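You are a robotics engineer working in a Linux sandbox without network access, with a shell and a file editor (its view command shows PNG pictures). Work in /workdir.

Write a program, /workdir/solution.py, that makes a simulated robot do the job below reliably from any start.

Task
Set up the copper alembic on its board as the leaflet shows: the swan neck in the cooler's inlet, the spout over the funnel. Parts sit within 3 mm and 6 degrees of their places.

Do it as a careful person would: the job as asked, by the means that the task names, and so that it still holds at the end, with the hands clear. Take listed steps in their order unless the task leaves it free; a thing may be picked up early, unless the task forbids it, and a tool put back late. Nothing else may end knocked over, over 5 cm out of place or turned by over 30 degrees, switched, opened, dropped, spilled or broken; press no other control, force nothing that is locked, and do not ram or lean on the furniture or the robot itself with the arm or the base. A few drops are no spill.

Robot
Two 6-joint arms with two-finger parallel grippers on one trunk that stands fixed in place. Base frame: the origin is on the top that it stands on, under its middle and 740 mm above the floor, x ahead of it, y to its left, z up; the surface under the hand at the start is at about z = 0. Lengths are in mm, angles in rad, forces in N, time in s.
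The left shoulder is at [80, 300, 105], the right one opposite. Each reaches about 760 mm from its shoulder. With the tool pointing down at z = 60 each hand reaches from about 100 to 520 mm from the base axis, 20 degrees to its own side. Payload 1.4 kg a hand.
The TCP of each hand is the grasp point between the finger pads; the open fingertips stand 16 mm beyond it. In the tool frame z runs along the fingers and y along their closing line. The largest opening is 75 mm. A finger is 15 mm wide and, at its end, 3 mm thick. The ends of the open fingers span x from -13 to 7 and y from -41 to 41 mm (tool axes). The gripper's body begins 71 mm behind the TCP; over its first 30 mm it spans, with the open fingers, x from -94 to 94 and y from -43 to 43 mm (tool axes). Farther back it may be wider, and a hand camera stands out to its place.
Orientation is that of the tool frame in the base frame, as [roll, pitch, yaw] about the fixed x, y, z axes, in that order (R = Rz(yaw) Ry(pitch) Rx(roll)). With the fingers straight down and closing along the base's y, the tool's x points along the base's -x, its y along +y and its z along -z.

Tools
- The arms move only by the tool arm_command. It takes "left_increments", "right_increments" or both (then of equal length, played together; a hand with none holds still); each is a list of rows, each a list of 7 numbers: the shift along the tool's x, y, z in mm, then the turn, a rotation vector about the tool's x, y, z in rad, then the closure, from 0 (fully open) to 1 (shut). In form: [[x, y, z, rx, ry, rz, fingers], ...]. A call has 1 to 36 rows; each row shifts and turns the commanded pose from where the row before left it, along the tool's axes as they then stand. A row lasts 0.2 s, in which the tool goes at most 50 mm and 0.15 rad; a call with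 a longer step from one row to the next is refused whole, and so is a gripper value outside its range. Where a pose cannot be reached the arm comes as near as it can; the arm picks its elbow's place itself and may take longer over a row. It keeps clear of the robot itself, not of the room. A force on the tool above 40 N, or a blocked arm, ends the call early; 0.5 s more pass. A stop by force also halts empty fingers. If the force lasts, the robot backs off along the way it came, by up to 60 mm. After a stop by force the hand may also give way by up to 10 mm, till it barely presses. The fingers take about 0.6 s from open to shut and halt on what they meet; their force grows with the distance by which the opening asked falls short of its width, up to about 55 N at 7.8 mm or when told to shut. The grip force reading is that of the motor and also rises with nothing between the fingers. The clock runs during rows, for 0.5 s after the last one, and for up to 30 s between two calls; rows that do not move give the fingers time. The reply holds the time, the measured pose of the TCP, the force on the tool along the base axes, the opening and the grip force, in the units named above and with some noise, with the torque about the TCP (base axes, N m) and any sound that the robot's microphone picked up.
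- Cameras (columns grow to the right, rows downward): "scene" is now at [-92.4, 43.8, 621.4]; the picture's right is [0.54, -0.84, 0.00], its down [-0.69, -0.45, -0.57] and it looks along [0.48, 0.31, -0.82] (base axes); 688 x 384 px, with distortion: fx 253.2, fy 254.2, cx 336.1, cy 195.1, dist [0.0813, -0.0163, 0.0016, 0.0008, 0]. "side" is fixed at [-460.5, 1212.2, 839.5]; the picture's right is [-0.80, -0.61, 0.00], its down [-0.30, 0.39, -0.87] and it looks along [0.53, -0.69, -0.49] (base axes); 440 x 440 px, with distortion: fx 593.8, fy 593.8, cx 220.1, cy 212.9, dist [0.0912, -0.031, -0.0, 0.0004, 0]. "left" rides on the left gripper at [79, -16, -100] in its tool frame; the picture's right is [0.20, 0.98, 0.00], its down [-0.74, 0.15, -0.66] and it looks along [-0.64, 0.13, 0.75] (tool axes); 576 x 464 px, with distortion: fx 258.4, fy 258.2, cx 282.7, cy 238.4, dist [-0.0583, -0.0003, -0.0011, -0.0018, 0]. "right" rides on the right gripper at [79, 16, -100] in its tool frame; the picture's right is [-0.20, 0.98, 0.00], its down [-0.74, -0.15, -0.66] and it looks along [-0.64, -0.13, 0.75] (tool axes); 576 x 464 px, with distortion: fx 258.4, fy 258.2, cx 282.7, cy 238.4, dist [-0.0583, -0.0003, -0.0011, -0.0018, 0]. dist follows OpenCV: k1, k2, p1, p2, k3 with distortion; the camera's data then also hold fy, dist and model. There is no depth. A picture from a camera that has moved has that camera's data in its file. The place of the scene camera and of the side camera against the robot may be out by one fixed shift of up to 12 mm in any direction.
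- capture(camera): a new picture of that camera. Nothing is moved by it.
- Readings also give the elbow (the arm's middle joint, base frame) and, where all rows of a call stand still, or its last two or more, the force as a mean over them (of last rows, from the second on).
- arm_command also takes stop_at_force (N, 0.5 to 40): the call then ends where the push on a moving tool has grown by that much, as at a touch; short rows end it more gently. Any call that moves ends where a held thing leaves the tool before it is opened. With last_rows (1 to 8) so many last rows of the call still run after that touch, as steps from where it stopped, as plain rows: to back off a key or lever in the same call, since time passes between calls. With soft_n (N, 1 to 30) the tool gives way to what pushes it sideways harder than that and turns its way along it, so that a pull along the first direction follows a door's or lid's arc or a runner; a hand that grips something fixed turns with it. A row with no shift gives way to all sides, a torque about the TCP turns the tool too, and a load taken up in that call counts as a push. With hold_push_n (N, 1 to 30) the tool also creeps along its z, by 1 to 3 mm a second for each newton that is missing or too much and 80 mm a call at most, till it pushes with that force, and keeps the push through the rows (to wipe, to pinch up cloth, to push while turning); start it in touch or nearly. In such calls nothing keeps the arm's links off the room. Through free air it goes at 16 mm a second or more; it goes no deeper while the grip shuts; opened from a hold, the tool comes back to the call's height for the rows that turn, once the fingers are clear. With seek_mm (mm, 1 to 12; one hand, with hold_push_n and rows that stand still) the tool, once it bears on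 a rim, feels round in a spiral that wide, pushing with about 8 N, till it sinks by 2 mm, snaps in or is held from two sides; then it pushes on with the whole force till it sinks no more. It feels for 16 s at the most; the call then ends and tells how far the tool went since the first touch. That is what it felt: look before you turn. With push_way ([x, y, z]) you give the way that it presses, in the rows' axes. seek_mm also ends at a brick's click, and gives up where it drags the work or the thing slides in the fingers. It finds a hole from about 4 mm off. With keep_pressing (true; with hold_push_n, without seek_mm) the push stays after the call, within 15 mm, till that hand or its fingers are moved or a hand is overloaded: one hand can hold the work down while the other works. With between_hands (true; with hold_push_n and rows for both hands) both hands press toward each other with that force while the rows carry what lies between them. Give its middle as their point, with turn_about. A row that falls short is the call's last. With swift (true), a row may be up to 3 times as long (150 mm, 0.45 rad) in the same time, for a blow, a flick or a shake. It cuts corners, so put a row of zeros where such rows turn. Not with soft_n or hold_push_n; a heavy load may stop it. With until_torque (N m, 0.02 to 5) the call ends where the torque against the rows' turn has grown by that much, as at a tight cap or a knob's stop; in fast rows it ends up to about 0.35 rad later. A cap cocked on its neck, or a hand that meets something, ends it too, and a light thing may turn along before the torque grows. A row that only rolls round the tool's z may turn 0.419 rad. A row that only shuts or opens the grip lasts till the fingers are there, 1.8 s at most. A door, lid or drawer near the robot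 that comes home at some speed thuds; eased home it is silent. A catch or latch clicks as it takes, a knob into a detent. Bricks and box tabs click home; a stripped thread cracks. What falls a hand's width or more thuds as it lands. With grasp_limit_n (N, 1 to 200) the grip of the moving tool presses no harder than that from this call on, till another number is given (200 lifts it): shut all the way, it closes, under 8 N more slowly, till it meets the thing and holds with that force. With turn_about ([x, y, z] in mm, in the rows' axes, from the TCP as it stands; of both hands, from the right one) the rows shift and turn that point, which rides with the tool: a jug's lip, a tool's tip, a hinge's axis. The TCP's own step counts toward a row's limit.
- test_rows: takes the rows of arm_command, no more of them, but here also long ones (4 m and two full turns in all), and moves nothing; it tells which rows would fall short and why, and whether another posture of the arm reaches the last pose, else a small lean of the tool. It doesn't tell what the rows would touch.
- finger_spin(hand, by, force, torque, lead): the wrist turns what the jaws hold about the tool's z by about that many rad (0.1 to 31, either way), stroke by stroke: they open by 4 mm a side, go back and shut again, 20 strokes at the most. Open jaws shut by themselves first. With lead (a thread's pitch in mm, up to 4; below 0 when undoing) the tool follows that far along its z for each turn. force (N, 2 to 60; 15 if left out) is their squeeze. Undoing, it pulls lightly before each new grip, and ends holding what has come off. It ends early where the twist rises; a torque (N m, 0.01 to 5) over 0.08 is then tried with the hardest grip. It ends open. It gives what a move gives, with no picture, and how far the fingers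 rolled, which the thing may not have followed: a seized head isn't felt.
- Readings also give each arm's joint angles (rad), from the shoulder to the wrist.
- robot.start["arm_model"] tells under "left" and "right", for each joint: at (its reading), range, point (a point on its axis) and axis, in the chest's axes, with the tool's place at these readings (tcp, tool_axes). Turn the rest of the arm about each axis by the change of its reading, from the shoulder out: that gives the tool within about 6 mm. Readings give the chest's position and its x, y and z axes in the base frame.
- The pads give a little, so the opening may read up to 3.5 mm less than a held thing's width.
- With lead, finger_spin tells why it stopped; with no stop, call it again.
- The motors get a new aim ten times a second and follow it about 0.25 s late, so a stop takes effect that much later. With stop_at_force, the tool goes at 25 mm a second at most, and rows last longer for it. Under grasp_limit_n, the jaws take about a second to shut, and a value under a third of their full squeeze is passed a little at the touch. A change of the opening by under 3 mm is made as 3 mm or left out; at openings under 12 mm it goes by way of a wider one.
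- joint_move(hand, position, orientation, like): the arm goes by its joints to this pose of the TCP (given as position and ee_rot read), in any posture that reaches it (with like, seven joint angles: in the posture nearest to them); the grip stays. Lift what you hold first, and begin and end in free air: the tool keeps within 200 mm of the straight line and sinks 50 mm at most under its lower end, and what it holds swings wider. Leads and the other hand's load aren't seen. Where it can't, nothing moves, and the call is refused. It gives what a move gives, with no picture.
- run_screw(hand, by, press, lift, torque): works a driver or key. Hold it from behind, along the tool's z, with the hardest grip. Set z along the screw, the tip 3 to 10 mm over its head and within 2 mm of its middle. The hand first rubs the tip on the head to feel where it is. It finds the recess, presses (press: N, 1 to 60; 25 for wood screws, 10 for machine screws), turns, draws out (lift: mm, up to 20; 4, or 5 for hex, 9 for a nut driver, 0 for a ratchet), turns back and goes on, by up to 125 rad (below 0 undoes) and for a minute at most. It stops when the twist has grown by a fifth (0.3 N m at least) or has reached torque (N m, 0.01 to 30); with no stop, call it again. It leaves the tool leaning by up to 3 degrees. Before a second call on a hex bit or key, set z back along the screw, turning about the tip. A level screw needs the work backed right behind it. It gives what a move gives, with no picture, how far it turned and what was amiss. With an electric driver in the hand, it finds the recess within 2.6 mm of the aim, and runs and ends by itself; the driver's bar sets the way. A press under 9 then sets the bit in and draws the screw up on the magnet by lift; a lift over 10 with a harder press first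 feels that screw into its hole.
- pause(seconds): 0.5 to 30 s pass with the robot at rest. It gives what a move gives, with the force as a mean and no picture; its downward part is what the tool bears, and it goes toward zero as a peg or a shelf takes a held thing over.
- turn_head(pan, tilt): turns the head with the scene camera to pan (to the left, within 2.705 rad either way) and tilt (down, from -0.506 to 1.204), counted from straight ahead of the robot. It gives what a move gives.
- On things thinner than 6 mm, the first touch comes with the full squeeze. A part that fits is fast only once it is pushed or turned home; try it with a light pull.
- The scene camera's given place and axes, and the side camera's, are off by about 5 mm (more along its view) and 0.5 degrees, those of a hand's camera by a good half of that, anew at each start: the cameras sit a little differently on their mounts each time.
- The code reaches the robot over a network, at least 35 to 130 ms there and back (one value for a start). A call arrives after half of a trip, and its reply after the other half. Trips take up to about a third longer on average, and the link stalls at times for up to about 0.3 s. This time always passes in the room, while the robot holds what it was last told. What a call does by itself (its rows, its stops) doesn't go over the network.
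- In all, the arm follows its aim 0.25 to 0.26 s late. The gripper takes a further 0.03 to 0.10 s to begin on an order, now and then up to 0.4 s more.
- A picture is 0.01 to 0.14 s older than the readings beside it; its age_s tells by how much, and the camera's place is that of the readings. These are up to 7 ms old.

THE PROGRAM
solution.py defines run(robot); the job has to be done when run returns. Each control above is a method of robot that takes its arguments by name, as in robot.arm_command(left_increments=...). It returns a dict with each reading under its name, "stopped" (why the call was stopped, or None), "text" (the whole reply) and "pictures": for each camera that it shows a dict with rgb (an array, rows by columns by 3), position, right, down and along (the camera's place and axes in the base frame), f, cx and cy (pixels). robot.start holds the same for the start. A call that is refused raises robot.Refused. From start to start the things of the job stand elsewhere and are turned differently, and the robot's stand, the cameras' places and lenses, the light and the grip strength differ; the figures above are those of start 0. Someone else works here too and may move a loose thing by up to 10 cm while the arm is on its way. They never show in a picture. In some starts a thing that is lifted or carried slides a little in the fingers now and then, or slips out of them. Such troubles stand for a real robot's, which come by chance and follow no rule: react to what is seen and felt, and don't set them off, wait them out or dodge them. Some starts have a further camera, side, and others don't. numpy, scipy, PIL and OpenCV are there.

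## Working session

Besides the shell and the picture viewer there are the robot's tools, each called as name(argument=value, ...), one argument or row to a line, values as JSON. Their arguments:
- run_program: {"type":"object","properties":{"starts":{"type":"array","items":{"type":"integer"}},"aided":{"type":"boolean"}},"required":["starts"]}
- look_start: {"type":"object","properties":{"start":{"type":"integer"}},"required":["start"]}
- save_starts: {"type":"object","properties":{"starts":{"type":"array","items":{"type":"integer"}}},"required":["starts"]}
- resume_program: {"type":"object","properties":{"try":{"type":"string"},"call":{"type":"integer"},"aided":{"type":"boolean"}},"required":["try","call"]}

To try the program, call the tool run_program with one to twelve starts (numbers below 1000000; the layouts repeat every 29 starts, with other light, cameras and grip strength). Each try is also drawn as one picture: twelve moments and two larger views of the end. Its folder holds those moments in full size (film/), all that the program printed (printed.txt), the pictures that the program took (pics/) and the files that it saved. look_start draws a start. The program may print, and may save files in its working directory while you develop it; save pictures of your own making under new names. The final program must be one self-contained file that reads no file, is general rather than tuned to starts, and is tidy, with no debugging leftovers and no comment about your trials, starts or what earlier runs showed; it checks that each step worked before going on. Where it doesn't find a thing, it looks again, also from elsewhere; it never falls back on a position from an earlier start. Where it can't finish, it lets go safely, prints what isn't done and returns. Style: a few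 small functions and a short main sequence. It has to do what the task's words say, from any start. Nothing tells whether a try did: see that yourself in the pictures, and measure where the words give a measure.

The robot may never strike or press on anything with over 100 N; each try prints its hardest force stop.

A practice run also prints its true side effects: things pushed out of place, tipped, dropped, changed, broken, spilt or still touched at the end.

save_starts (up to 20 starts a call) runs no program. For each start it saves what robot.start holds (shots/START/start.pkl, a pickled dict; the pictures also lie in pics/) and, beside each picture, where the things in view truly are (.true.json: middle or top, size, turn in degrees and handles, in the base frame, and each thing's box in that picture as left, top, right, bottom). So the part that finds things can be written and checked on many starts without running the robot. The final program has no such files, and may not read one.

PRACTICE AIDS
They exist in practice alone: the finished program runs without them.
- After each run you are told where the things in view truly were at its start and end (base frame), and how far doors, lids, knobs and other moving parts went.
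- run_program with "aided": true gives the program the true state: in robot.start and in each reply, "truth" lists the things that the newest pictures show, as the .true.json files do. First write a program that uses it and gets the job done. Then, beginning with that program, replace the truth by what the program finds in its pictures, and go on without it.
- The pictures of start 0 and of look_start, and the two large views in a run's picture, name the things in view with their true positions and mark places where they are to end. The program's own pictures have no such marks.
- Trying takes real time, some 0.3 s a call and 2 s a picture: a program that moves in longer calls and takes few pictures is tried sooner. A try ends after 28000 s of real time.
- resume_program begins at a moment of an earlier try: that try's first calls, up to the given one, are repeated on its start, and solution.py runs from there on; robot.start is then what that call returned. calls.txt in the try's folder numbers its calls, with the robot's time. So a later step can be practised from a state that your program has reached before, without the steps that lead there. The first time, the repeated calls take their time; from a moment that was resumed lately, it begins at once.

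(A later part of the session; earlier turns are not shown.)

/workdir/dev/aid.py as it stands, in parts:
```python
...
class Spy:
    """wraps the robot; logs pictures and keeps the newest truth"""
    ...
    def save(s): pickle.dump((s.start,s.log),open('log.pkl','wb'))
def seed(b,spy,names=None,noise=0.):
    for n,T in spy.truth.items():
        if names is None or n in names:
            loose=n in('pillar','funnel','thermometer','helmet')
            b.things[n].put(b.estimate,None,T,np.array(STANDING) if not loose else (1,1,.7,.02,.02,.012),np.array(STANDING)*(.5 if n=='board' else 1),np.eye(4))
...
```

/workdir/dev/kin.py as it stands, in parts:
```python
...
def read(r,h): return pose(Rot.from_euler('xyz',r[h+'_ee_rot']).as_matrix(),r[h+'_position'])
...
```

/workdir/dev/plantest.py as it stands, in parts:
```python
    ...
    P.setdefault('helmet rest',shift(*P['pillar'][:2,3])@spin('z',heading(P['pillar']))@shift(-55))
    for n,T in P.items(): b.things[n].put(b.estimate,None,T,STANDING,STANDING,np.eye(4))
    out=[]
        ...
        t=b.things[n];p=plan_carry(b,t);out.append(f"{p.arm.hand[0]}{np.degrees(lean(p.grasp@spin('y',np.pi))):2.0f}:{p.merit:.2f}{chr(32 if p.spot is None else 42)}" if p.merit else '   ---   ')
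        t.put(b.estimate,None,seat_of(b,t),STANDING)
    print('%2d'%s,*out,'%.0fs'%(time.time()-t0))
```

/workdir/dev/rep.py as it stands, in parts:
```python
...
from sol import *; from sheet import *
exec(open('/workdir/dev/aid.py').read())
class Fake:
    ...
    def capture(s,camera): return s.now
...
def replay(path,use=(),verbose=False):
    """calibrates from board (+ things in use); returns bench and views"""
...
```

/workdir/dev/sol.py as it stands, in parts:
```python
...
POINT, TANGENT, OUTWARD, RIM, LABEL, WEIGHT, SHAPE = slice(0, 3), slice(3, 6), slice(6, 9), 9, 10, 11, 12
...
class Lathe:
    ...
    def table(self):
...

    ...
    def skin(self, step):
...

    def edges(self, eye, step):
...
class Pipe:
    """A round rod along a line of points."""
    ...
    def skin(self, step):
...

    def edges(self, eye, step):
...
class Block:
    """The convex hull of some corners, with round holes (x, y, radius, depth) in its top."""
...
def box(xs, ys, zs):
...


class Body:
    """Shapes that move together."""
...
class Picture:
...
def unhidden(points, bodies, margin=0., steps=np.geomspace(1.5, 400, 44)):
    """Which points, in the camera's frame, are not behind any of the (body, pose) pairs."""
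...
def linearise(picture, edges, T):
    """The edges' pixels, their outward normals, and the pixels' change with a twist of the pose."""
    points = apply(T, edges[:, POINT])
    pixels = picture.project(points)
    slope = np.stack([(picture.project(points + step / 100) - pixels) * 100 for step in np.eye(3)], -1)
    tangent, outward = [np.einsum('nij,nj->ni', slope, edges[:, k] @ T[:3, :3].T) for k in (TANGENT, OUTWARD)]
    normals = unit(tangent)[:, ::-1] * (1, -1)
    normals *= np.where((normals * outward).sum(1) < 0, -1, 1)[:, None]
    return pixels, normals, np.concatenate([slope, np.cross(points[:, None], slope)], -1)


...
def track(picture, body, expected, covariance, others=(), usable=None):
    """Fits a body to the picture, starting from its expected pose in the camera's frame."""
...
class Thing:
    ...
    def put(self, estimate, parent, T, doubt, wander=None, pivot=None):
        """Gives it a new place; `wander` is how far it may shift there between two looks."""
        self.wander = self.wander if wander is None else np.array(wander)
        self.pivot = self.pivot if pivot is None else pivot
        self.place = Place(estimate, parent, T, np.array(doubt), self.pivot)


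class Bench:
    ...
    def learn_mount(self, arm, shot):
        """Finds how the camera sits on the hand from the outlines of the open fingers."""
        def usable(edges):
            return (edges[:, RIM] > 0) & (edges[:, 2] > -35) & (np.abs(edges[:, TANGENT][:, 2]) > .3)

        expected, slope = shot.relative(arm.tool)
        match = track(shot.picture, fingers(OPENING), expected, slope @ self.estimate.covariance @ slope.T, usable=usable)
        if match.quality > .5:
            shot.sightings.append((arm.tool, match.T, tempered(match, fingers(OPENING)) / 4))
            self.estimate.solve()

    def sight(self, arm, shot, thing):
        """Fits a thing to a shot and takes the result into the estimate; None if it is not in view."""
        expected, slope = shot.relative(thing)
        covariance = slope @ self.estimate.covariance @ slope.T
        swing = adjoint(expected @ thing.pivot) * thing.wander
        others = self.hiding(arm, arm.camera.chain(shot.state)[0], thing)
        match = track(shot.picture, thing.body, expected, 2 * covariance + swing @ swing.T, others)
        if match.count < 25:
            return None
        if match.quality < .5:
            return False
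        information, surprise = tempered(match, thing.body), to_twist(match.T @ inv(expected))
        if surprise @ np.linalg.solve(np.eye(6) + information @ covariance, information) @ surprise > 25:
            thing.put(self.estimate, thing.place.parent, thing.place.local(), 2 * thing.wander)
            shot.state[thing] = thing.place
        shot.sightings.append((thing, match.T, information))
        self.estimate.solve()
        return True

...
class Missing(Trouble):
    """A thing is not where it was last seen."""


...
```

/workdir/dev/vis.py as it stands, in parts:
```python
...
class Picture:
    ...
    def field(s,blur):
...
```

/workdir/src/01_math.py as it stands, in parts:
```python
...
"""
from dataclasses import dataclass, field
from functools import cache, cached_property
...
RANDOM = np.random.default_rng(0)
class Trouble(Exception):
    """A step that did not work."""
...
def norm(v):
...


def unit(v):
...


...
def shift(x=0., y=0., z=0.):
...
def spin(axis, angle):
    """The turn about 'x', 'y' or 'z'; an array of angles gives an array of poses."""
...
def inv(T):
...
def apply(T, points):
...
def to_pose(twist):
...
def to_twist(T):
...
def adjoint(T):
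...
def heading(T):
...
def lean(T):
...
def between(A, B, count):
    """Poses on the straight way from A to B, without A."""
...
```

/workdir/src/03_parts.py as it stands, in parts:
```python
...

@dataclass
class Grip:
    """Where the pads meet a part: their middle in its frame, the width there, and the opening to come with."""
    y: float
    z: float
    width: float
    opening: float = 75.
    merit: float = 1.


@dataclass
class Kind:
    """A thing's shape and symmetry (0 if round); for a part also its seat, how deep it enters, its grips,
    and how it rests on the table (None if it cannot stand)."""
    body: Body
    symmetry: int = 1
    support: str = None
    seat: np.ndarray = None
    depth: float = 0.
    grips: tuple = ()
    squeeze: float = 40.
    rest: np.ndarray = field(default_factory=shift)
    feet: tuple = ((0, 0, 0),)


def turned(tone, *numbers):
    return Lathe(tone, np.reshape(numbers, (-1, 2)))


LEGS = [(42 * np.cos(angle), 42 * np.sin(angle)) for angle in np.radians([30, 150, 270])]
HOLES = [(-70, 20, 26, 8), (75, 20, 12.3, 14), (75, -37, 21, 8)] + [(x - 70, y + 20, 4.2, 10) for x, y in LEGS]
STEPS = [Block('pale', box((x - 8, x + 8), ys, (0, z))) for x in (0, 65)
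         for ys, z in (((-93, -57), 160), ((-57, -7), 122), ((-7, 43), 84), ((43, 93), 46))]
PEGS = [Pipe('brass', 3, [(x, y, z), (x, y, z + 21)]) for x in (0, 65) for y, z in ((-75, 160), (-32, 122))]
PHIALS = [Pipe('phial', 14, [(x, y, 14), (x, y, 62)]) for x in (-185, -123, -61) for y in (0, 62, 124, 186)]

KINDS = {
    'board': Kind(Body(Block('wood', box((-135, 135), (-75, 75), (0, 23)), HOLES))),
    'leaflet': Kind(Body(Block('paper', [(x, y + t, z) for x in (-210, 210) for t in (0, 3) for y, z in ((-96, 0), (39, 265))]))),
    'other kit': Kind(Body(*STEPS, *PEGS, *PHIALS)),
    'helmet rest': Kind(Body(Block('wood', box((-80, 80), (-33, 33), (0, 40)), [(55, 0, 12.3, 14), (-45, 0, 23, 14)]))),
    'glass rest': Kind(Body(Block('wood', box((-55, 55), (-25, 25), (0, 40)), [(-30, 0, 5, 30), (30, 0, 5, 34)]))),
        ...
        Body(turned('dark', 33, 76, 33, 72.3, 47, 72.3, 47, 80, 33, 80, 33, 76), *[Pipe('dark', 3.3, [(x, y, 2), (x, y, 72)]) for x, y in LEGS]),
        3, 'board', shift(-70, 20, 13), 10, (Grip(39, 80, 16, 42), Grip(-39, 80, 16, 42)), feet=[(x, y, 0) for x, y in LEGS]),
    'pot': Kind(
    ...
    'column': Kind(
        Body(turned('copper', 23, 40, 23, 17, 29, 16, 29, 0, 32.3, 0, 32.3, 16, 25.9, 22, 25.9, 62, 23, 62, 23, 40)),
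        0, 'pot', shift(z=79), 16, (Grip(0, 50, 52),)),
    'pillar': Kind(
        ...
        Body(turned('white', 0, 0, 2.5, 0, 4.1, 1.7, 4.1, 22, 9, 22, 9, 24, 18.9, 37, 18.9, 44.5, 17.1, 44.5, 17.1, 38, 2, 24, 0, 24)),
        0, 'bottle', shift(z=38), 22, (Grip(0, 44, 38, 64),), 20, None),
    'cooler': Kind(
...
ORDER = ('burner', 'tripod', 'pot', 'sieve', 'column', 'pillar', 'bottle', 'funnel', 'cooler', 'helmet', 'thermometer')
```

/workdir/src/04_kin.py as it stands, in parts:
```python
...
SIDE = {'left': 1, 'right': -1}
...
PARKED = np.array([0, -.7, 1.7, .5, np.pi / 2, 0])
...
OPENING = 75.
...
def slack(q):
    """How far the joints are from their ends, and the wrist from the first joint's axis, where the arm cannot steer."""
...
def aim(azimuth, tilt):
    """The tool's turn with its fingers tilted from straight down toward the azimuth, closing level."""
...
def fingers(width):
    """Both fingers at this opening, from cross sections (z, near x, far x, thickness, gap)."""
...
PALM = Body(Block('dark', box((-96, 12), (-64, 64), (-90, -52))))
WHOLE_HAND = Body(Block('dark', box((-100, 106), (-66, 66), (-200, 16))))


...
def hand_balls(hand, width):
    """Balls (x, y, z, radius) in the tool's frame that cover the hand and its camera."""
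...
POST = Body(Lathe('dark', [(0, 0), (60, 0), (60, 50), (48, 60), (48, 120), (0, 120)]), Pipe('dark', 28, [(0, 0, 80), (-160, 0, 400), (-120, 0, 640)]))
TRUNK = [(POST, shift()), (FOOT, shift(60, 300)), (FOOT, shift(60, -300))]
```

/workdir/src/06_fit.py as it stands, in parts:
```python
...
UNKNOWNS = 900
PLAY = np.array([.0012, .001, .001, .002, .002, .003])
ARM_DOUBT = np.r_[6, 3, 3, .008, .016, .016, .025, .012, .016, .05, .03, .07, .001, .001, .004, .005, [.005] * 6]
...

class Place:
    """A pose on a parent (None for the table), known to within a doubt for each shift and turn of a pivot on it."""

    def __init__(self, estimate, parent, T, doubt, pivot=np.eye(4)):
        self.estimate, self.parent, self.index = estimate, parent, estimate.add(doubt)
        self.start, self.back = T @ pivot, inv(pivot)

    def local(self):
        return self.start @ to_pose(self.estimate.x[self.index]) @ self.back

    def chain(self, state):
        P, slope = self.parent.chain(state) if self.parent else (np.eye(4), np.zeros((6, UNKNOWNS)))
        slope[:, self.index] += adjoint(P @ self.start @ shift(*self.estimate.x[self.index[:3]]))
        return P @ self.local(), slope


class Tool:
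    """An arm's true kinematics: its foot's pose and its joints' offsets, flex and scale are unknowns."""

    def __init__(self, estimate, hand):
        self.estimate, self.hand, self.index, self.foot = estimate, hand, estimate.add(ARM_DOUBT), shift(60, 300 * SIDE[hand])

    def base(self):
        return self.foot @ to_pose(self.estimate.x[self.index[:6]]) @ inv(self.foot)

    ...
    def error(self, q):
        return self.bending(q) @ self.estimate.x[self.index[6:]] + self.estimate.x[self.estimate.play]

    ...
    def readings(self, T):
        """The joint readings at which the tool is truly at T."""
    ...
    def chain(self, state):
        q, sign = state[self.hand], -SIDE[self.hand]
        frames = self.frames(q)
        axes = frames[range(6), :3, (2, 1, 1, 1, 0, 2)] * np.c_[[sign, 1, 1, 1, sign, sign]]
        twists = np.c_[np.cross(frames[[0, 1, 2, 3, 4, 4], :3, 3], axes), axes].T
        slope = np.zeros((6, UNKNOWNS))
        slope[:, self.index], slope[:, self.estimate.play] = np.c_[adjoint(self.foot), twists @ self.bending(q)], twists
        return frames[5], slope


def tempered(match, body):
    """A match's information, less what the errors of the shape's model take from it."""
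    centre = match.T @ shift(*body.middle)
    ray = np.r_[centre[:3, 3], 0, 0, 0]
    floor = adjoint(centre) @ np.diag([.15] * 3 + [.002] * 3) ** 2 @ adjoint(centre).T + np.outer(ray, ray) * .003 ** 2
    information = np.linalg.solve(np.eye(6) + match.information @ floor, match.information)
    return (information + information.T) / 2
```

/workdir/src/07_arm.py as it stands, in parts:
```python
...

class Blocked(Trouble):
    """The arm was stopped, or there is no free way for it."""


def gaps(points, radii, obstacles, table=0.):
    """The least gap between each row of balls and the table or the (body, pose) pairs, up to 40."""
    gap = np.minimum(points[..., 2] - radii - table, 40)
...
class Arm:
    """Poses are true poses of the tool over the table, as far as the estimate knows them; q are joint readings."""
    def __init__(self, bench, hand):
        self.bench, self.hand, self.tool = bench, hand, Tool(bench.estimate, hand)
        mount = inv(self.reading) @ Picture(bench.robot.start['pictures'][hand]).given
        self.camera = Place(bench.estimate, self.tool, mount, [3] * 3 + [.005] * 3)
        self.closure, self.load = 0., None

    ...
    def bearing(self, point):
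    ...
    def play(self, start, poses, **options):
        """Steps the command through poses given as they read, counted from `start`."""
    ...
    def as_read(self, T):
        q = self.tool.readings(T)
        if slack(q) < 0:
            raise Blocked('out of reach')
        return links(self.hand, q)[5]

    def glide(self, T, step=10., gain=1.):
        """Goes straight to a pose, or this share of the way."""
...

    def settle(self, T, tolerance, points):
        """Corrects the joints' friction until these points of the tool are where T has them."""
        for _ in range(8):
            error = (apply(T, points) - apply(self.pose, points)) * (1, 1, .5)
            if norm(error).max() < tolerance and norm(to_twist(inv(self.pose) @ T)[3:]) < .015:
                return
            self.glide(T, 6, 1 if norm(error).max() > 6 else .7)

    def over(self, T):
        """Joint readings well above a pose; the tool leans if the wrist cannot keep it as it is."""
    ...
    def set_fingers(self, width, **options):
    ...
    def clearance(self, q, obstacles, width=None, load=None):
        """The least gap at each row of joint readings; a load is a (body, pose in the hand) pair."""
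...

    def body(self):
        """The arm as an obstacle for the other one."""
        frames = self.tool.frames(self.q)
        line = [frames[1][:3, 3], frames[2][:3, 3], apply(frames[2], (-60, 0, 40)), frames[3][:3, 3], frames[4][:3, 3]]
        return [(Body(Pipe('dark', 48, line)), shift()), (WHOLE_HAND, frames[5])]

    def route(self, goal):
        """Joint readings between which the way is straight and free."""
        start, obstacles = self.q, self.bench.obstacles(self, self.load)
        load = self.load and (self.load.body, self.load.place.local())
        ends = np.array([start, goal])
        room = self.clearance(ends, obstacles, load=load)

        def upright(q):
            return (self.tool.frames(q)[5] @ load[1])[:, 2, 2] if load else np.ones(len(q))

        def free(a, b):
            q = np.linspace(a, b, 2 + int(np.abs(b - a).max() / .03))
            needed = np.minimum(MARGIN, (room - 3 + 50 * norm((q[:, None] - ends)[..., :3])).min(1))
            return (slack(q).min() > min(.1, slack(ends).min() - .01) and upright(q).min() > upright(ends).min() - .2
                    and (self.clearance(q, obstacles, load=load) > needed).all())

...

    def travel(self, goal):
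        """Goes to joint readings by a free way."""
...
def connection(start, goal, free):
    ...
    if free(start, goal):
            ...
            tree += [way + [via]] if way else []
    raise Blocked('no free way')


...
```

```bash
cd /workdir; cp -r src /tmp/src_v1; python - <<'E'
def sub(path,a,b):
    s=open(path).read(); assert a in s,(path,a); open(path,'w').write(s.replace(a,b))
p='src/06_fit.py'
s=open(p).read()
i,j=s.index('@dataclass\nclass Shot'),s.index('class Place')
s=s[:i]+'''@dataclass
class Moment:
    """The joint readings and places at one time, and the (camera, place, pose, information) of all that was seen then."""
    state: dict
    sightings: list = field(default_factory=list)

    def relative(self, camera, place):
        """A place's pose in a camera's frame, and how it changes with the unknowns."""
        (camera, camera_slope), (T, slope) = camera.chain(self.state), place.chain(self.state)
        return inv(camera) @ T, adjoint(inv(camera)) @ (slope - camera_slope)


class Estimate:
    """Least squares over all sightings. The joints' play is an unknown of the newest moment alone."""

    def __init__(self):
        self.x, self.doubt, self.used = np.zeros(UNKNOWNS), np.ones(UNKNOWNS), 0
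        self.covariance, self.moments = np.eye(UNKNOWNS), []
        self.old_matrix, self.old_vector = np.zeros((UNKNOWNS, UNKNOWNS)), np.zeros(UNKNOWNS)
        self.play = self.add(np.r_[PLAY, PLAY])

    def add(self, doubt):
        index = np.arange(self.used, self.used + len(doubt))
        if index[-1] >= UNKNOWNS:
            raise Trouble('too many attempts')
        self.used, self.doubt[index], self.covariance[index, index] = index[-1] + 1, doubt, np.square(doubt)
        return index

    def accumulate(self, moment, matrix, vector):
        if not moment.sightings:
            return
        cameras, places, poses, informations = zip(*moment.sightings)
        expected, slopes = zip(*map(moment.relative, cameras, places))
        slope, weight = np.vstack(slopes), block_diag(*informations)
        target = np.concatenate([to_twist(A @ inv(B)) for A, B in zip(poses, expected)]) + slope @ self.x
        if moment is not self.moments[-1]:
            gain = weight @ slope[:, self.play]
            weight = weight - gain @ np.linalg.solve(np.diag(self.doubt[self.play] ** -2) + slope[:, self.play].T @ gain, gain.T)
            slope[:, self.play] = 0
        active = np.flatnonzero(slope.any(0))
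        matrix[np.ix_(active, active)] += slope[:, active].T @ weight @ slope[:, active]
        vector[active] += slope[:, active].T @ weight @ target

    def solve(self):
        while len(self.moments) > 10:
            self.accumulate(self.moments.pop(0), self.old_matrix, self.old_vector)
        n = self.used
        matrix, vector = self.old_matrix[:n, :n] + np.diag(self.doubt[:n] ** -2), self.old_vector[:n].copy()
        for moment in self.moments:
            self.accumulate(moment, matrix, vector)
        self.covariance[:n, :n] = inv(matrix)
        self.x[:n] = self.covariance[:n, :n] @ vector


'''+s[j:]
s=s.replace('''class Tool:''','''class Head(Place):
    """The scene camera's given pose, with its one unknown shift against the robot."""

    def chain(self, state):
        T, slope = super().chain(state)
        return T @ state['head'], slope


class Tool:''')
s=s.replace('''estimate.add(ARM_DOUBT), shift(60, 300 * SIDE[hand])
''','''estimate.add(ARM_DOUBT), shift(60, 300 * SIDE[hand])
        self.play = estimate.play[:6] if hand == 'left' else estimate.play[6:]
''').replace("self.estimate.x[self.estimate.play]","self.estimate.x[self.play]").replace("slope[:, self.estimate.play] = np.c_","slope[:, self.play] = np.c_")
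s=s.replace('''    floor = adjoint(centre) @ np.diag([.15] * 3 + [.002] * 3) ** 2 @ adjoint(centre).T + np.outer(ray, ray) * .003 ** 2
''','''    blur = max(.15, .001 * norm(ray))
    floor = adjoint(centre) * np.repeat([blur, max(.002, blur / body.radius / 2)], 3)
    floor = floor @ floor.T + np.outer(ray, ray) * (.003 + blur / body.radius / 4) ** 2
''')
open(p,'w').write(s)

p='src/03_parts.py'
sub(p,"(x - 70, y + 20, 4.2, 10)","(x - 70, y + 20, 4.2, 12)")
sub(p,"3, 'board', shift(-70, 20, 13), 10,","3, 'board', shift(-70, 20, 11), 12,")
sub(p,"0, 'pot', shift(z=79), 16,","0, 'pot', shift(z=83), 12,")
sub(p,"turned('copper', 23, 40, 23, 17, 29, 16, 29, 0,","turned('copper', 23, 40, 23, 12, 29, 12, 29, 0,")
sub(p,"0, 'bottle', shift(z=38), 22,","0, 'bottle', shift(z=39.5), 20,")

p='src/04_kin.py'
s=open(p).read()
s=s.replace('''WHOLE_HAND = Body(Block('dark', box((-100, 106), (-66, 66), (-200, 16))))
''','''

@cache
def hand_body(hand):
    """The hand behind its fingers, with the stick that carries the camera."""
    y = -16 * SIDE[hand]
    return Body(*PALM.shapes, Pipe('dark', 36, [(-44, 0, -170), (-44, 0, -100)]), Pipe('dark', 9, [(-20, 0, -122), (65, y, -114)]),
                Pipe('dark', 20, [(78, y, -112), (86, y, -112)]))
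''').replace("\n\n\n\nFOOT","\n\nFOOT")
open(p,'w').write(s)

p='src/07_arm.py'
s=open(p).read()
i,j=s.index("    def body(self):"),s.index("    def route(")
s=s[:i]+'''    def bodies(self, q):
        """The arm at these joint readings as (body, pose) pairs."""
        frames = self.tool.frames(q)
        line = [frames[1][:3, 3], frames[2][:3, 3], apply(frames[2], (-60, 0, 40)), frames[3][:3, 3], frames[4][:3, 3]]
        wrist = [apply(frames[3], (-62, 0, 74)), frames[4][:3, 3]]
        return [(Body(Pipe('dark', 46, line), Pipe('dark', 44, wrist)), shift()), (hand_body(self.hand), frames[5]), (fingers(round(self.width)), frames[5])]

'''+s[j:]
open(p,'w').write(s)
E
cat > src/08_bench.py <<'E'
# ---------------------------------------------------------------- what is known of the things, and looking at them

STANDING = np.array([1, 1, .001, .0002, .0002, .012])
SEATED = np.array([.7, .7, .5, .008, .008, .02])
HELD = np.array([.8, .5, .8, .012, .025, .012])
SLIDING = np.array([2, .4, 2, .01, .04, .01])
CONVINCING = .36


class Missing(Trouble):
    """A thing is not where it was last seen."""


class Thing:
    """Something on the table. Its place is on the table, on another thing or in a hand, or None while it is not known."""

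    def __init__(self, name):
        self.name, self.kind, self.body = name, KINDS[name], KINDS[name].body
        self.place = self.wander = self.pivot = None

    def chain(self, state):
        return state[self].chain(state)

    def put(self, estimate, parent, T, doubt, wander, pivot=np.eye(4)):
        """Gives it a new place; `wander` is how far it may shift there between two looks."""
        self.place, self.wander, self.pivot = Place(estimate, parent, T, doubt, pivot), wander, pivot


@dataclass
class Shot:
    """A picture, its camera and moment, and the robot as (body, pose in the camera's frame) pairs."""
    picture: Picture
    camera: Place
    moment: Moment
    robot: list

    @property
    def pose(self):
        return self.camera.chain(self.moment.state)[0]


class Bench:
    def __init__(self, robot):
        self.robot, self.readings, self.estimate = robot, dict(robot.start), Estimate()
        self.things = {name: Thing(name) for name in KINDS}
        self.arms = [Arm(self, hand) for hand in SIDE]
        head = Head(self.estimate, None, np.eye(4), [7] * 3 + [1e-4] * 3)
        self.camera, self.moment = Place(self.estimate, head, np.eye(4), [4, 4, 7] + [.008] * 3), None

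    def order(self, control, **arguments):
        try:
            self.readings, self.moment = getattr(self.robot, control)(**arguments), None
        except self.robot.Refused as refusal:
            raise Blocked(str(refusal)) from refusal

    def known(self):
        return [thing for thing in self.things.values() if thing.place]

    def other(self, arm):
        return self.arms[arm is self.arms[0]]

    def state(self):
        return {arm.hand: arm.q for arm in self.arms} | {thing: thing.place for thing in self.known()}

    def pose(self, thing):
        return thing.chain(self.state())[0]

    def bodies(self, *left_out):
        state = self.state()
        return [(thing.body, thing.chain(state)[0]) for thing in self.known() if thing not in left_out]

    def obstacles(self, arm, *left_out):
        return self.bodies(*left_out) + self.other(arm).bodies(self.other(arm).q)

    def robot_from(self, camera, arm=None):
        """The robot as it hides things from a camera at this pose, the scene camera or an arm's."""
        own = [(body, inv(arm.camera.local())) for body in (fingers(round(arm.width, 1)), PALM)] if arm else []
        rest = TRUNK + [part for other in self.arms if other is not arm for part in other.bodies(other.q)]
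        return own + [(body, inv(camera) @ T) for body, T in rest if arm or body is not POST]

    def shoot(self, arm=None):
        name, camera = (arm.hand, arm.camera) if arm else ('scene', self.camera)
        picture = Picture(self.robot.capture(camera=name)['pictures'][name])
        if not self.moment:
            self.moment = Moment(self.state())
            self.estimate.moments.append(self.moment)
            self.estimate.solve()
        self.moment.state.update(self.state() if arm else self.state() | {'head': picture.given})
        return Shot(picture, camera, self.moment, self.robot_from(camera.chain(self.moment.state)[0], arm))

    def hiding(self, shot, thing):
        """What may hide a thing in a shot, as (body, pose in the camera's frame) pairs."""
        back = inv(shot.pose)
        return shot.robot + [(body, back @ T) for body, T in self.bodies(thing)]

    def learn_mount(self, arm, shot):
        """Finds how the camera sits on the hand from the outlines of the open fingers."""
        def usable(edges):
            return (edges[:, RIM] > 0) & (edges[:, 2] > -35) & (np.abs(edges[:, TANGENT][:, 2]) > .3)

        expected, slope = shot.moment.relative(arm.camera, arm.tool)
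        match = track(shot.picture, fingers(OPENING), expected, slope @ self.estimate.covariance @ slope.T, usable=usable)
        if match.quality > .5:
            shot.moment.sightings.append((arm.camera, arm.tool, match.T, tempered(match, fingers(OPENING)) / 4))
            self.estimate.solve()

    def sight(self, shot, thing, slip=1):
        """Fits a thing to a shot and takes the result into the estimate; None if it is not in view."""
        expected, slope = shot.moment.relative(shot.camera, thing)
        covariance = slope @ self.estimate.covariance @ slope.T
        swing = adjoint(expected @ thing.pivot) * thing.wander * slip
        match = track(shot.picture, thing.body, expected, 2 * covariance + swing @ swing.T, self.hiding(shot, thing))
        if match.count < 25 or match.quality < CONVINCING:
            return None if match.count < 25 else False
        information, surprise = tempered(match, thing.body), to_twist(match.T @ inv(expected))
        if surprise @ np.linalg.solve(np.eye(6) + information @ covariance, information) @ surprise > 25:
            thing.put(self.estimate, thing.place.parent, thing.place.local(), 2 * slip * thing.wander, thing.wander, thing.pivot)
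            shot.moment.state[thing] = thing.place
        shot.moment.sightings.append((shot.camera, thing, match.T, information))
        self.estimate.solve()
        return True

    def look(self, arms, things):
        """Looks at things with these arms' cameras; raises if one that they should show is not there."""
        shots = [self.shoot(arm) for arm in arms]
        for thing in things:
            for slip in (1, 5):
                seen = [self.sight(shot, thing, slip) for shot in shots]
                if any(seen) or False not in seen:
                    break
            else:
                raise Missing(thing)

    def view(self, arm, points, reach, unlike=(), ignored=(), avoided=()):
        """Brings an arm's camera to where it sees these points well, from a direction unlike the given ones."""
        count, middle, mount = 4000, points.mean(0), arm.camera.local()
        turns = aim(arm.bearing(middle) + RANDOM.uniform(-1.4, 1.4, count), RANDOM.uniform(-.2, 1.7, count)) @ spin('z', RANDOM.uniform(-2, 2, count))
        distance = reach * RANDOM.uniform(1, 1.5, count) ** 2
        rays = unit(RANDOM.uniform((-.4, -.55, 1), (.4, -.25, 1), (count, 3))) * distance[:, None]
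        poses = shift(*middle) @ turns
        poses[:, :3, 3] = np.einsum('nij,nj->ni', poses[:, :3], np.c_[-apply(mount, rays), np.ones(count)])
        q, cameras = arm.tool.readings(poses), poses @ mount
        ways = unit(cameras[:, :3, 3] - middle)
        novelty = np.min([np.sqrt(1 - (ways @ way) ** 2) for way in unlike] + [np.ones(count)], axis=0)
        merit = (slack(q) > .12) * novelty * np.sqrt(reach / distance) * np.clip(ways[:, 2] + .5, 0, 1)
        usable = np.argsort(-merit)[:min(400, np.count_nonzero(merit))]
        usable = usable[arm.clearance(q[usable], self.obstacles(arm, arm.load) + list(avoided)) > 32][:40]

        def rating(i):
            hiding = self.robot_from(cameras[i], arm) + [(body, inv(cameras[i]) @ T) for body, T in self.bodies(*ignored)]
            return merit[i] * unhidden(apply(inv(cameras[i]), points), hiding, 3).mean() ** 2

        for best in sorted(usable, key=rating, reverse=True)[:3]:
            with suppress(NoWay):
                arm.travel(q[best])
                return ways[best]
        raise NoWay('no place from which to look')
E
cat > src/10_plan.py <<'E'
# ---------------------------------------------------------------- choosing a grasp

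TILTS, TURNS = np.radians(np.r_[-14:42:7, 42:63:3.5, 63:99:7]), 36
PAD = np.array([-2.5, 0, 3])
STANDOFF, RETREAT = 45., 26.


@dataclass
class Plan:
    """An arm, its grip and grasp, the part's turn about its own axis at the goal, and the spare spot if that is the goal."""
    merit: float
    arm: Arm
    grip: Grip
    grasp: np.ndarray
    turn: float
    spot: np.ndarray


def seat_of(bench, thing):
    """A part's place: on its support as that stands, and turned as the board is."""
    position = apply(bench.pose(bench.things[thing.kind.support]), thing.kind.seat)
    return pose(bench.pose(bench.things['board'])[:3, :3], position)


class Grasps:
    """An arm's poses in a part's frame, a row for each grip and tilt and a column for each turn about the part's axis."""

    def __init__(self, bench, arm, thing, grips, poses):
        self.bench, self.arm, self.thing, self.grips = bench, arm, thing, grips
        self.poses = spin('z', np.arange(TURNS) * 2 * np.pi / TURNS) @ np.array(poses)[:, None]
        self.free = np.ones(self.poses.shape[:2], bool)

    @classmethod
    def possible(cls, bench, arm, thing):
        """All grasps that the part's own shape leaves room for. One turn points straight from the arm to the seat."""
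        seat = seat_of(bench, thing)
        straight = spin('z', arm.bearing(seat[:3, 3]) - heading(seat))
        rows = [(grip, straight @ shift(0, grip.y, grip.z) @ aim(0., tilt) @ shift(*-PAD)) for grip in thing.kind.grips for tilt in TILTS]
        grasps = cls(bench, arm, thing, *zip(*rows))
        for grip, poses, free in zip(grasps.grips, grasps.poses, grasps.free):
            for width, back in ((grip.width + 8, 0), (grip.opening, 0), (grip.opening, 14), (grip.opening, 28)):
                balls = hand_balls(arm.hand, round(width))
                points = apply(poses[:TURNS if thing.kind.symmetry else 1] @ shift(z=-back), balls[:, :3])
                free &= (thing.body.distance(points, 36) - balls[:, 3]).min(-1) > 1
        return grasps

    def merits(self, T, rise, standoff):
        """How good each grasp is for taking or leaving the part at pose T; 0 if it is impossible."""
        tools, obstacles, merit = T @ self.poses, self.bench.bodies(self.thing), np.zeros(self.free.shape)
        q = self.arm.tool.readings(np.array([tools, tools @ shift(z=-standoff), shift(z=rise) @ tools]))
        room = slack(q).min(0)
        for grip in set(self.grips):
            good = self.free & (room > .04) & np.array([[other is grip] for other in self.grips])
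            if good.any():
                gap = self.arm.clearance(q[:, good].reshape(-1, 6), obstacles, grip.opening).reshape(3, -1)
                gap = np.min([gap[0], gap[1] - 2, gap[2] - 2], axis=0)
                awkward = .5 * np.abs(lean(tools[good] @ spin('y', np.pi)) - .45) + .15 * norm(q[0, good, 4:] - (np.pi / 2, 0))
                merit[good] = grip.merit * (gap > 2) * np.sqrt(np.clip(gap / 22, 0, 1) * np.minimum(room[good] / .3, 1)) * np.exp(-awkward)
        return merit

    def pairing(self, taking, leaving, spot=None):
        """The grasp that serves best at both ends."""
        steps = range(0, TURNS, TURNS // (self.thing.kind.symmetry or TURNS))
        merit = np.array([np.sqrt(taking * np.roll(leaving, -step, -1)) for step in steps])
        step, row, column = np.unravel_index(merit.argmax(), merit.shape)
        return Plan(merit.max(), self.arm, self.grips[row], self.poses[row, column], steps[step] * 2 * np.pi / TURNS, spot)


def spare_spots(bench, thing):
    """Poses in which a part could stand free on the table, between the other things."""
    spread = [bench.pose(other)[1, 3] for other in bench.known() if other.kind.support] + [-250, 100]
    x, y = RANDOM.uniform(140, 480, 300), RANDOM.uniform(min(spread), max(spread), 300)
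    poses = np.array([shift(*spot) for spot in zip(x, y)]) @ spin('z', RANDOM.uniform(-np.pi, np.pi, 300)) @ thing.kind.rest
    shadow = apply(poses, thing.body.skin) * (1, 1, 0) + (0, 0, 15)
    return list(poses[gaps(shadow, np.zeros(1), bench.bodies(thing) + TRUNK, -np.inf) > 28])


def plan_carry(bench, thing, earlier=None):
    """The best way to bring a part to its seat, or else to a spot from which there is a good way.
    With the earlier plan, the part is in that plan's hand."""
    def rated(choices, *where):
        return [grasps.merits(*where) for grasps in choices]

    def best(choices, taking, leaving, spot=None):
        return max((grasps.pairing(*ends, spot) for grasps, *ends in zip(choices, taking, leaving)), key=lambda plan: plan.merit)

    later, goal = [Grasps.possible(bench, arm, thing) for arm in bench.arms], (seat_of(bench, thing), thing.kind.depth + 7, RETREAT)
    now = [Grasps(bench, earlier.arm, thing, [earlier.grip], [inv(thing.place.local())])] if earlier else later
    here = [np.eye(1, TURNS)] if earlier else rated(now, bench.pose(thing), thing.kind.depth + 14, STANDOFF)
    seat = rated(later, *goal)
    plan, bound = best(now, here, rated(now, *goal) if earlier else seat), .55 * (np.max(here) * np.max(seat)) ** .25
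    enough = .3 * bound if earlier else .8 * bound
    spots = [earlier.spot] if earlier and earlier.spot is not None else []
    for spot in spots + (spare_spots(bench, thing)[:30] if thing.kind.rest is not None else []):
        if plan.merit >= enough:
            break
        there = rated(later, spot, 30, STANDOFF)
        first = best(now, here, rated(now, spot, 30, RETREAT) if earlier else there, spot)
        first.merit = .55 * np.sqrt(first.merit * best(later, there, seat).merit)
        plan = max(plan, first, key=lambda plan: plan.merit)
    if not plan.merit:
        raise NoWay(f'no grasp brings the {thing.name} to its place')
    return plan
E
cat > src/11_handle.py <<'E'
# ---------------------------------------------------------------- taking a part and setting it down

def approach(bench, thing, plan):
    """Brings the open fingers round a part, looking at it on the way."""
    arm, planned = plan.arm, bench.pose(thing)

    def tool(back):
        return bench.pose(thing) @ plan.grasp @ shift(z=-back)

    def check():
        bench.look([arm], [thing])
        if norm(apply(bench.pose(thing), thing.body.middle) - apply(planned, thing.body.middle)) > 8:
            raise Trouble(f'the {thing.name} needs another grasp')

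    arm.set_fingers(plan.grip.opening)
    arm.travel(arm.tool.readings(tool(STANDOFF)))
    for back in (20, 0):
        check()
        arm.glide(tool(back), 7)
        arm.settle(tool(back), .8, [PAD])


def take(bench, thing, plan):
    arm, pad = plan.arm, shift(*PAD)
    approach(bench, thing, plan)
    offset = to_twist(inv(arm.pose @ pad) @ bench.pose(thing) @ plan.grasp @ pad) * (1, 0, 1, 0, 1, 1)
    arm.set_fingers(0, grasp_limit_n=thing.kind.squeeze)
    if abs(arm.width + 1 - plan.grip.width) > 4.5:
        raise Trouble(f'the fingers missed the {thing.name}')
    thing.put(bench.estimate, arm.tool, pad @ to_pose(offset) @ inv(plan.grasp @ pad), HELD, SLIDING, plan.grasp @ pad)
    arm.load = thing
    arm.glide(shift(z=thing.kind.depth + 14) @ arm.pose, 5)
    bench.look([arm], [thing])


class Landing:
    """A held part on its way down to its seat, or to a spot on the table."""

    def __init__(self, bench, plan):
        self.bench, self.plan, self.arm, self.thing = bench, plan, plan.arm, plan.arm.load
        self.support = bench.things[self.thing.kind.support] if plan.spot is None else None
        self.depth, self.watchers = self.thing.kind.depth if self.support else 0., [self.arm]

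    def goal(self):
        return (seat_of(self.bench, self.thing) if self.support else self.plan.spot) @ spin('z', self.plan.turn)

    def tool(self, height):
        return shift(z=height) @ self.goal() @ inv(self.thing.place.local())

    def feet(self):
        return apply(self.thing.place.local(), self.thing.kind.feet)

    def offset(self):
        """How far the part's feet are to the side of their places, and how high above them."""
        error = apply(self.arm.pose, self.feet()) - apply(self.tool(0), self.feet())
        return norm(error[:, :2]).max(), error[:, 2].mean()

    def look(self):
        below = [self.bench.things['board'], self.support] if self.support else []
        self.bench.look(self.watchers, dict.fromkeys(below + [self.thing]))

    def call_watcher(self):
        """Has the other hand's camera look on from the side, if it can get there."""
        watcher, body = self.bench.other(self.arm), self.thing.body
        foot = body.skin[body.skin[:, 2] < self.depth + 12]
        points = apply(shift(z=self.depth) @ self.goal(), foot[::1 + len(foot) // 30])
        own_way = unit(self.arm.camera.chain(self.bench.state())[0][:3, 3] - points.mean(0))
        stops = self.arm.tool.readings(np.array([self.tool(0), self.tool(0) @ shift(z=-RETREAT)]))
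        with suppress(NoWay):
            self.bench.view(watcher, points, 130 + np.ptp(points, axis=0).max() / 2, [own_way], [self.thing, self.support],
                            [part for q in stops for part in self.arm.bodies(q)])
            self.watchers.append(watcher)

    def lower(self, target):
        """Goes down to this height in short steps; False if the part bears on something before."""
        height, lag = self.offset()[1], 0.
        while height > target + .4 and lag < 3.5:
            step = min(height - target, 2.5 if height > self.depth - 3 else 5)
            self.arm.glide(shift(z=-step) @ between(self.arm.pose, self.tool(height), 2)[0], 2)
            lag, height = max(0, .9 * lag + step - height + self.offset()[1]), self.offset()[1]
        if lag >= 3.5:
            self.arm.glide(shift(z=lag - 1) @ self.arm.pose)
        return lag < 3.5

    def steer(self):
        """Lines the part up over its place by sight and lowers it in."""
        for attempt in range(12):
            self.look()
            side, height = self.offset()
            print('      side %.2f height %.2f' % (side, height), len(self.watchers))
            if height > self.depth + 8 or (height > self.depth - 2 and height > 2 and side > .7 + attempt / 10):
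                self.arm.settle(self.tool(self.depth + 3), .4, self.feet())
            elif height > 2.5:
                self.lower(1.5)
            else:
                self.arm.settle(self.tool(min(height, 1.)), .4, self.feet(), 3)
                self.lower(-.2)
                return
        raise Trouble(f'the {self.thing.name} does not go in')


def set_down(bench, plan):
    landing = Landing(bench, plan)
    plan.arm.travel(plan.arm.over(landing.tool(landing.depth + 7)))
    if landing.support:
        landing.call_watcher()
    landing.steer()
    print('      before release', landing.offset())
    let_go(bench, plan.arm, landing.support)
    landing.look()


def let_go(bench, arm, support):
    thing = arm.load
    local = inv(bench.pose(support)) @ bench.pose(thing) if support else bench.pose(thing)
    arm.set_fingers(min(OPENING, arm.width + 16))
    thing.put(bench.estimate, support, local, 2 * SEATED, SEATED)
    arm.load = None
    arm.glide(arm.pose @ shift(z=-RETREAT), 6)
E
python - <<'E'
import re
def sub(path,a,b):
    s=open(path).read(); assert a in s,(path,a); open(path,'w').write(s.replace(a,b))
sub('src/01_math.py',"from dataclasses","from contextlib import suppress\nfrom dataclasses")
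sub('src/03_parts.py',"@dataclass\nclass Grip","@dataclass(frozen=True)\nclass Grip")
sub('src/03_parts.py',"seat: np.ndarray = None","seat: tuple = None")
s=open('src/03_parts.py').read()
s=re.sub(r"('(?:board|tripod|pot|bottle|pillar|column|helmet)'), shift\(z=([\d.]+)\)",r"\1, (0, 0, \2)",s)
s=re.sub(r"('board'), shift\(",r"\1, (",s)
open('src/03_parts.py','w').write(s)
p='src/07_arm.py'
sub(p,'''class Blocked(Trouble):
    """The arm was stopped, or there is no free way for it."""''','''class Blocked(Trouble):
    """The arm was stopped."""


class NoWay(Trouble):
    """There is no free way for the arm."""''')
sub(p,"raise Blocked('no free way')","raise NoWay('no free way')")
sub(p,"raise Blocked('out of reach')","raise NoWay('out of reach')")
sub(p,"if slack(q) < 0:","if slack(q) < -.02:")
sub(p,"def settle(self, T, tolerance, points):","def settle(self, T, tolerance, points, tries=8):")
sub(p,"for _ in range(8):\n            error","for _ in range(tries):\n            error")
E
grep -n "'board', (\|(0, 0, " src/03_parts.py | cut -c1-120
cat > dev/aid.py.new <<'E'
E
python - <<'E'
s=open('/workdir/dev/aid.py').read()
s=s[:s.index('def seed(')]+'''def seed(b,spy,names=None):
    for n,T in spy.truth.items():
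        if names is None or n in names:
            loose=n in('pillar','funnel','thermometer','helmet') or lean(T)>.2
            b.things[n].put(b.estimate,None,T,STANDING if not loose else np.array((1,1,.7,.02,.02,.012)),STANDING if not loose else SEATED)
def park(b):
    for a in b.arms[::-1]:
        if norm(a.q-PARKED)>.15: a.travel(PARKED)
def start_aided(spy,views=(260,220,190)):
    b=Bench(spy);seed(b,spy);park(b)
    for pan in (-.5,.5,0): b.order('turn_head',pan=pan,tilt=.9); spy.tag='survey'; spy.capture(camera='scene')
    seed(b,spy);B=b.things['board']
    for a in b.arms:
        seen=[]
        for d in views:
            try: seen.append(b.view(a,apply(b.pose(B),B.body.skin[::40]),d,seen,[B]))
            except NoWay as e: print(e); continue
            spy.tag='board';old=spy.truth['board'];shot=b.shoot(a)
            if norm(to_twist(inv(old)@spy.truth['board']))>1: seed(b,spy,['board']);shot.moment.state[B]=B.place;print('board moved')
            b.learn_mount(a,shot)
            if not b.sight(shot,B): print('board not seen')
        a.travel(PARKED)
    return b
'''
open('/workdir/dev/aid.py','w').write(s)
E
rm dev/aid.py.new
cat > dev/asm.py <<'E'
def show(T): return to_twist(T)*(1,1,1,57.3,57.3,57.3)
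def run(robot):
    spy=Spy(robot)
    try:
        b=start_aided(spy);B=b.things['board']
        for n in ORDER:
            t=b.things[n];t0=time.time();plan=None
            for attempt in range(5):
                try:
                    if not any(a.load for a in b.arms):
                        plan=plan_carry(b,t);spy.tag='take '+n;take(b,t,plan)
                    plan=plan_carry(b,t,plan);spy.tag='put '+n;set_down(b,plan)
                    if plan.spot is None:
                        print(n,plan.arm.hand,'merit %.2f'%plan.merit,'est',show(inv(seat_of(b,t))@b.pose(t)),'true in board',(inv(spy.truth['board'])@spy.truth[n])[:3,3],'calls',spy.calls,'%.0fs'%(time.time()-t0))
                    else: print(n,'spot')
                    for a in (b.other(plan.arm),plan.arm): a.travel(PARKED)
                    if plan.spot is None: break
                except Trouble as e:
                    m=e.args[0];print('TROUBLE',n,type(e).__name__,getattr(m,'name',m))
                    if 'left the tool' in str(e): return
                    park(b);spy.tag='again';spy.capture(camera='scene')
                    if isinstance(e,Missing) and not any(a.load is m for a in b.arms): seed(b,spy,[m.name])
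            else: return
        spy.tag='end';spy.capture(camera='scene')
        print([(t['name'][-6:],t['foot_top_z'],t['tilt']) for t in spy.log[-1][2]['truth']])
    finally: spy.save()
E
export OMP_NUM_THREADS=1 OPENBLAS_NUM_THREADS=1; python dev/build.py dev/aid.py dev/asm.py; sed -i 's/STANDING,STANDING,np.eye(4))/STANDING,STANDING)/; s/seat_of(b,t),STANDING)/seat_of(b,t),STANDING,STANDING)/' dev/plantest.py; python dev/plantest.py 0 19
```

```text
25:    feet: tuple = ((0, 0, 0),)
47:        0, 'board', (-70, 20, 15), 8, (Grip(0, 28, 50, 70), Grip(0, 28, 50, 61, .5), Grip(0, 52.5, 18, 32, .25))),
50:        3, 'board', (-70, 20, 11), 12, (Grip(39, 80, 16, 42), Grip(-39, 80, 16, 42)), feet=[(x, y, 0) for x, y in LEG
54:        0, 'tripod', (0, 0, 72), 8, (Grip(0, 90, 55),)),
57:        0, 'pot', (0, 0, 76), 16, (Grip(0, 39.5, 14, 44),)),
60:        0, 'pot', (0, 0, 83), 12, (Grip(0, 50, 52),)),
64:        0, 'board', (75, 20, 9), 14, (Grip(0, 102, 32, 62),)),
67:        0, 'board', (75, -37, 15), 8, (Grip(0, 32, 40, 68),)),
70:        0, 'bottle', (0, 0, 39.5), 20, (Grip(0, 44, 38, 64),), 20, None),
74:        1, 'pillar', (0, 0, 104), 12, (Grip(0, 64, 58),)),
78:        1, 'column', (0, 0, 47.5), 14, (Grip(0, 33, 57), Grip(0, 69, 21, 44)), rest=shift(z=2.2) @ spin('y', -.1), fe
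82:        0, 'helmet', (0, 0, 33), 32, (Grip(0, 51, 18, 44), Grip(0, 68, 7.4, 40)), 15, None),
 0 l 7:0.53  l28:0.83  l28:0.97  l28:0.73  l28:0.93  r35:0.92  l35:0.55  l21:0.69  r42:0.74  r28:0.44* l49:0.79  10s
19 r21:0.60  r28:0.85  r42:0.87  r28:0.77  l46:0.84  r28:0.97  r14:0.68  r28:0.70  r28:0.93  r14:0.43* r49:0.75  10s
```

```bash
cd /workdir; ls runs | tail -3; wc -l solution.py; tail -5 solution.py
```

```text
013_start5
014_start0
014_start19
1407 solution.py
                    if isinstance(e,Missing) and not any(a.load is m for a in b.arms): seed(b,spy,[m.name])
            else: return
        spy.tag='end';spy.capture(camera='scene')
        print([(t['name'][-6:],t['foot_top_z'],t['tilt']) for t in spy.log[-1][2]['truth']])
    finally: spy.save()
```

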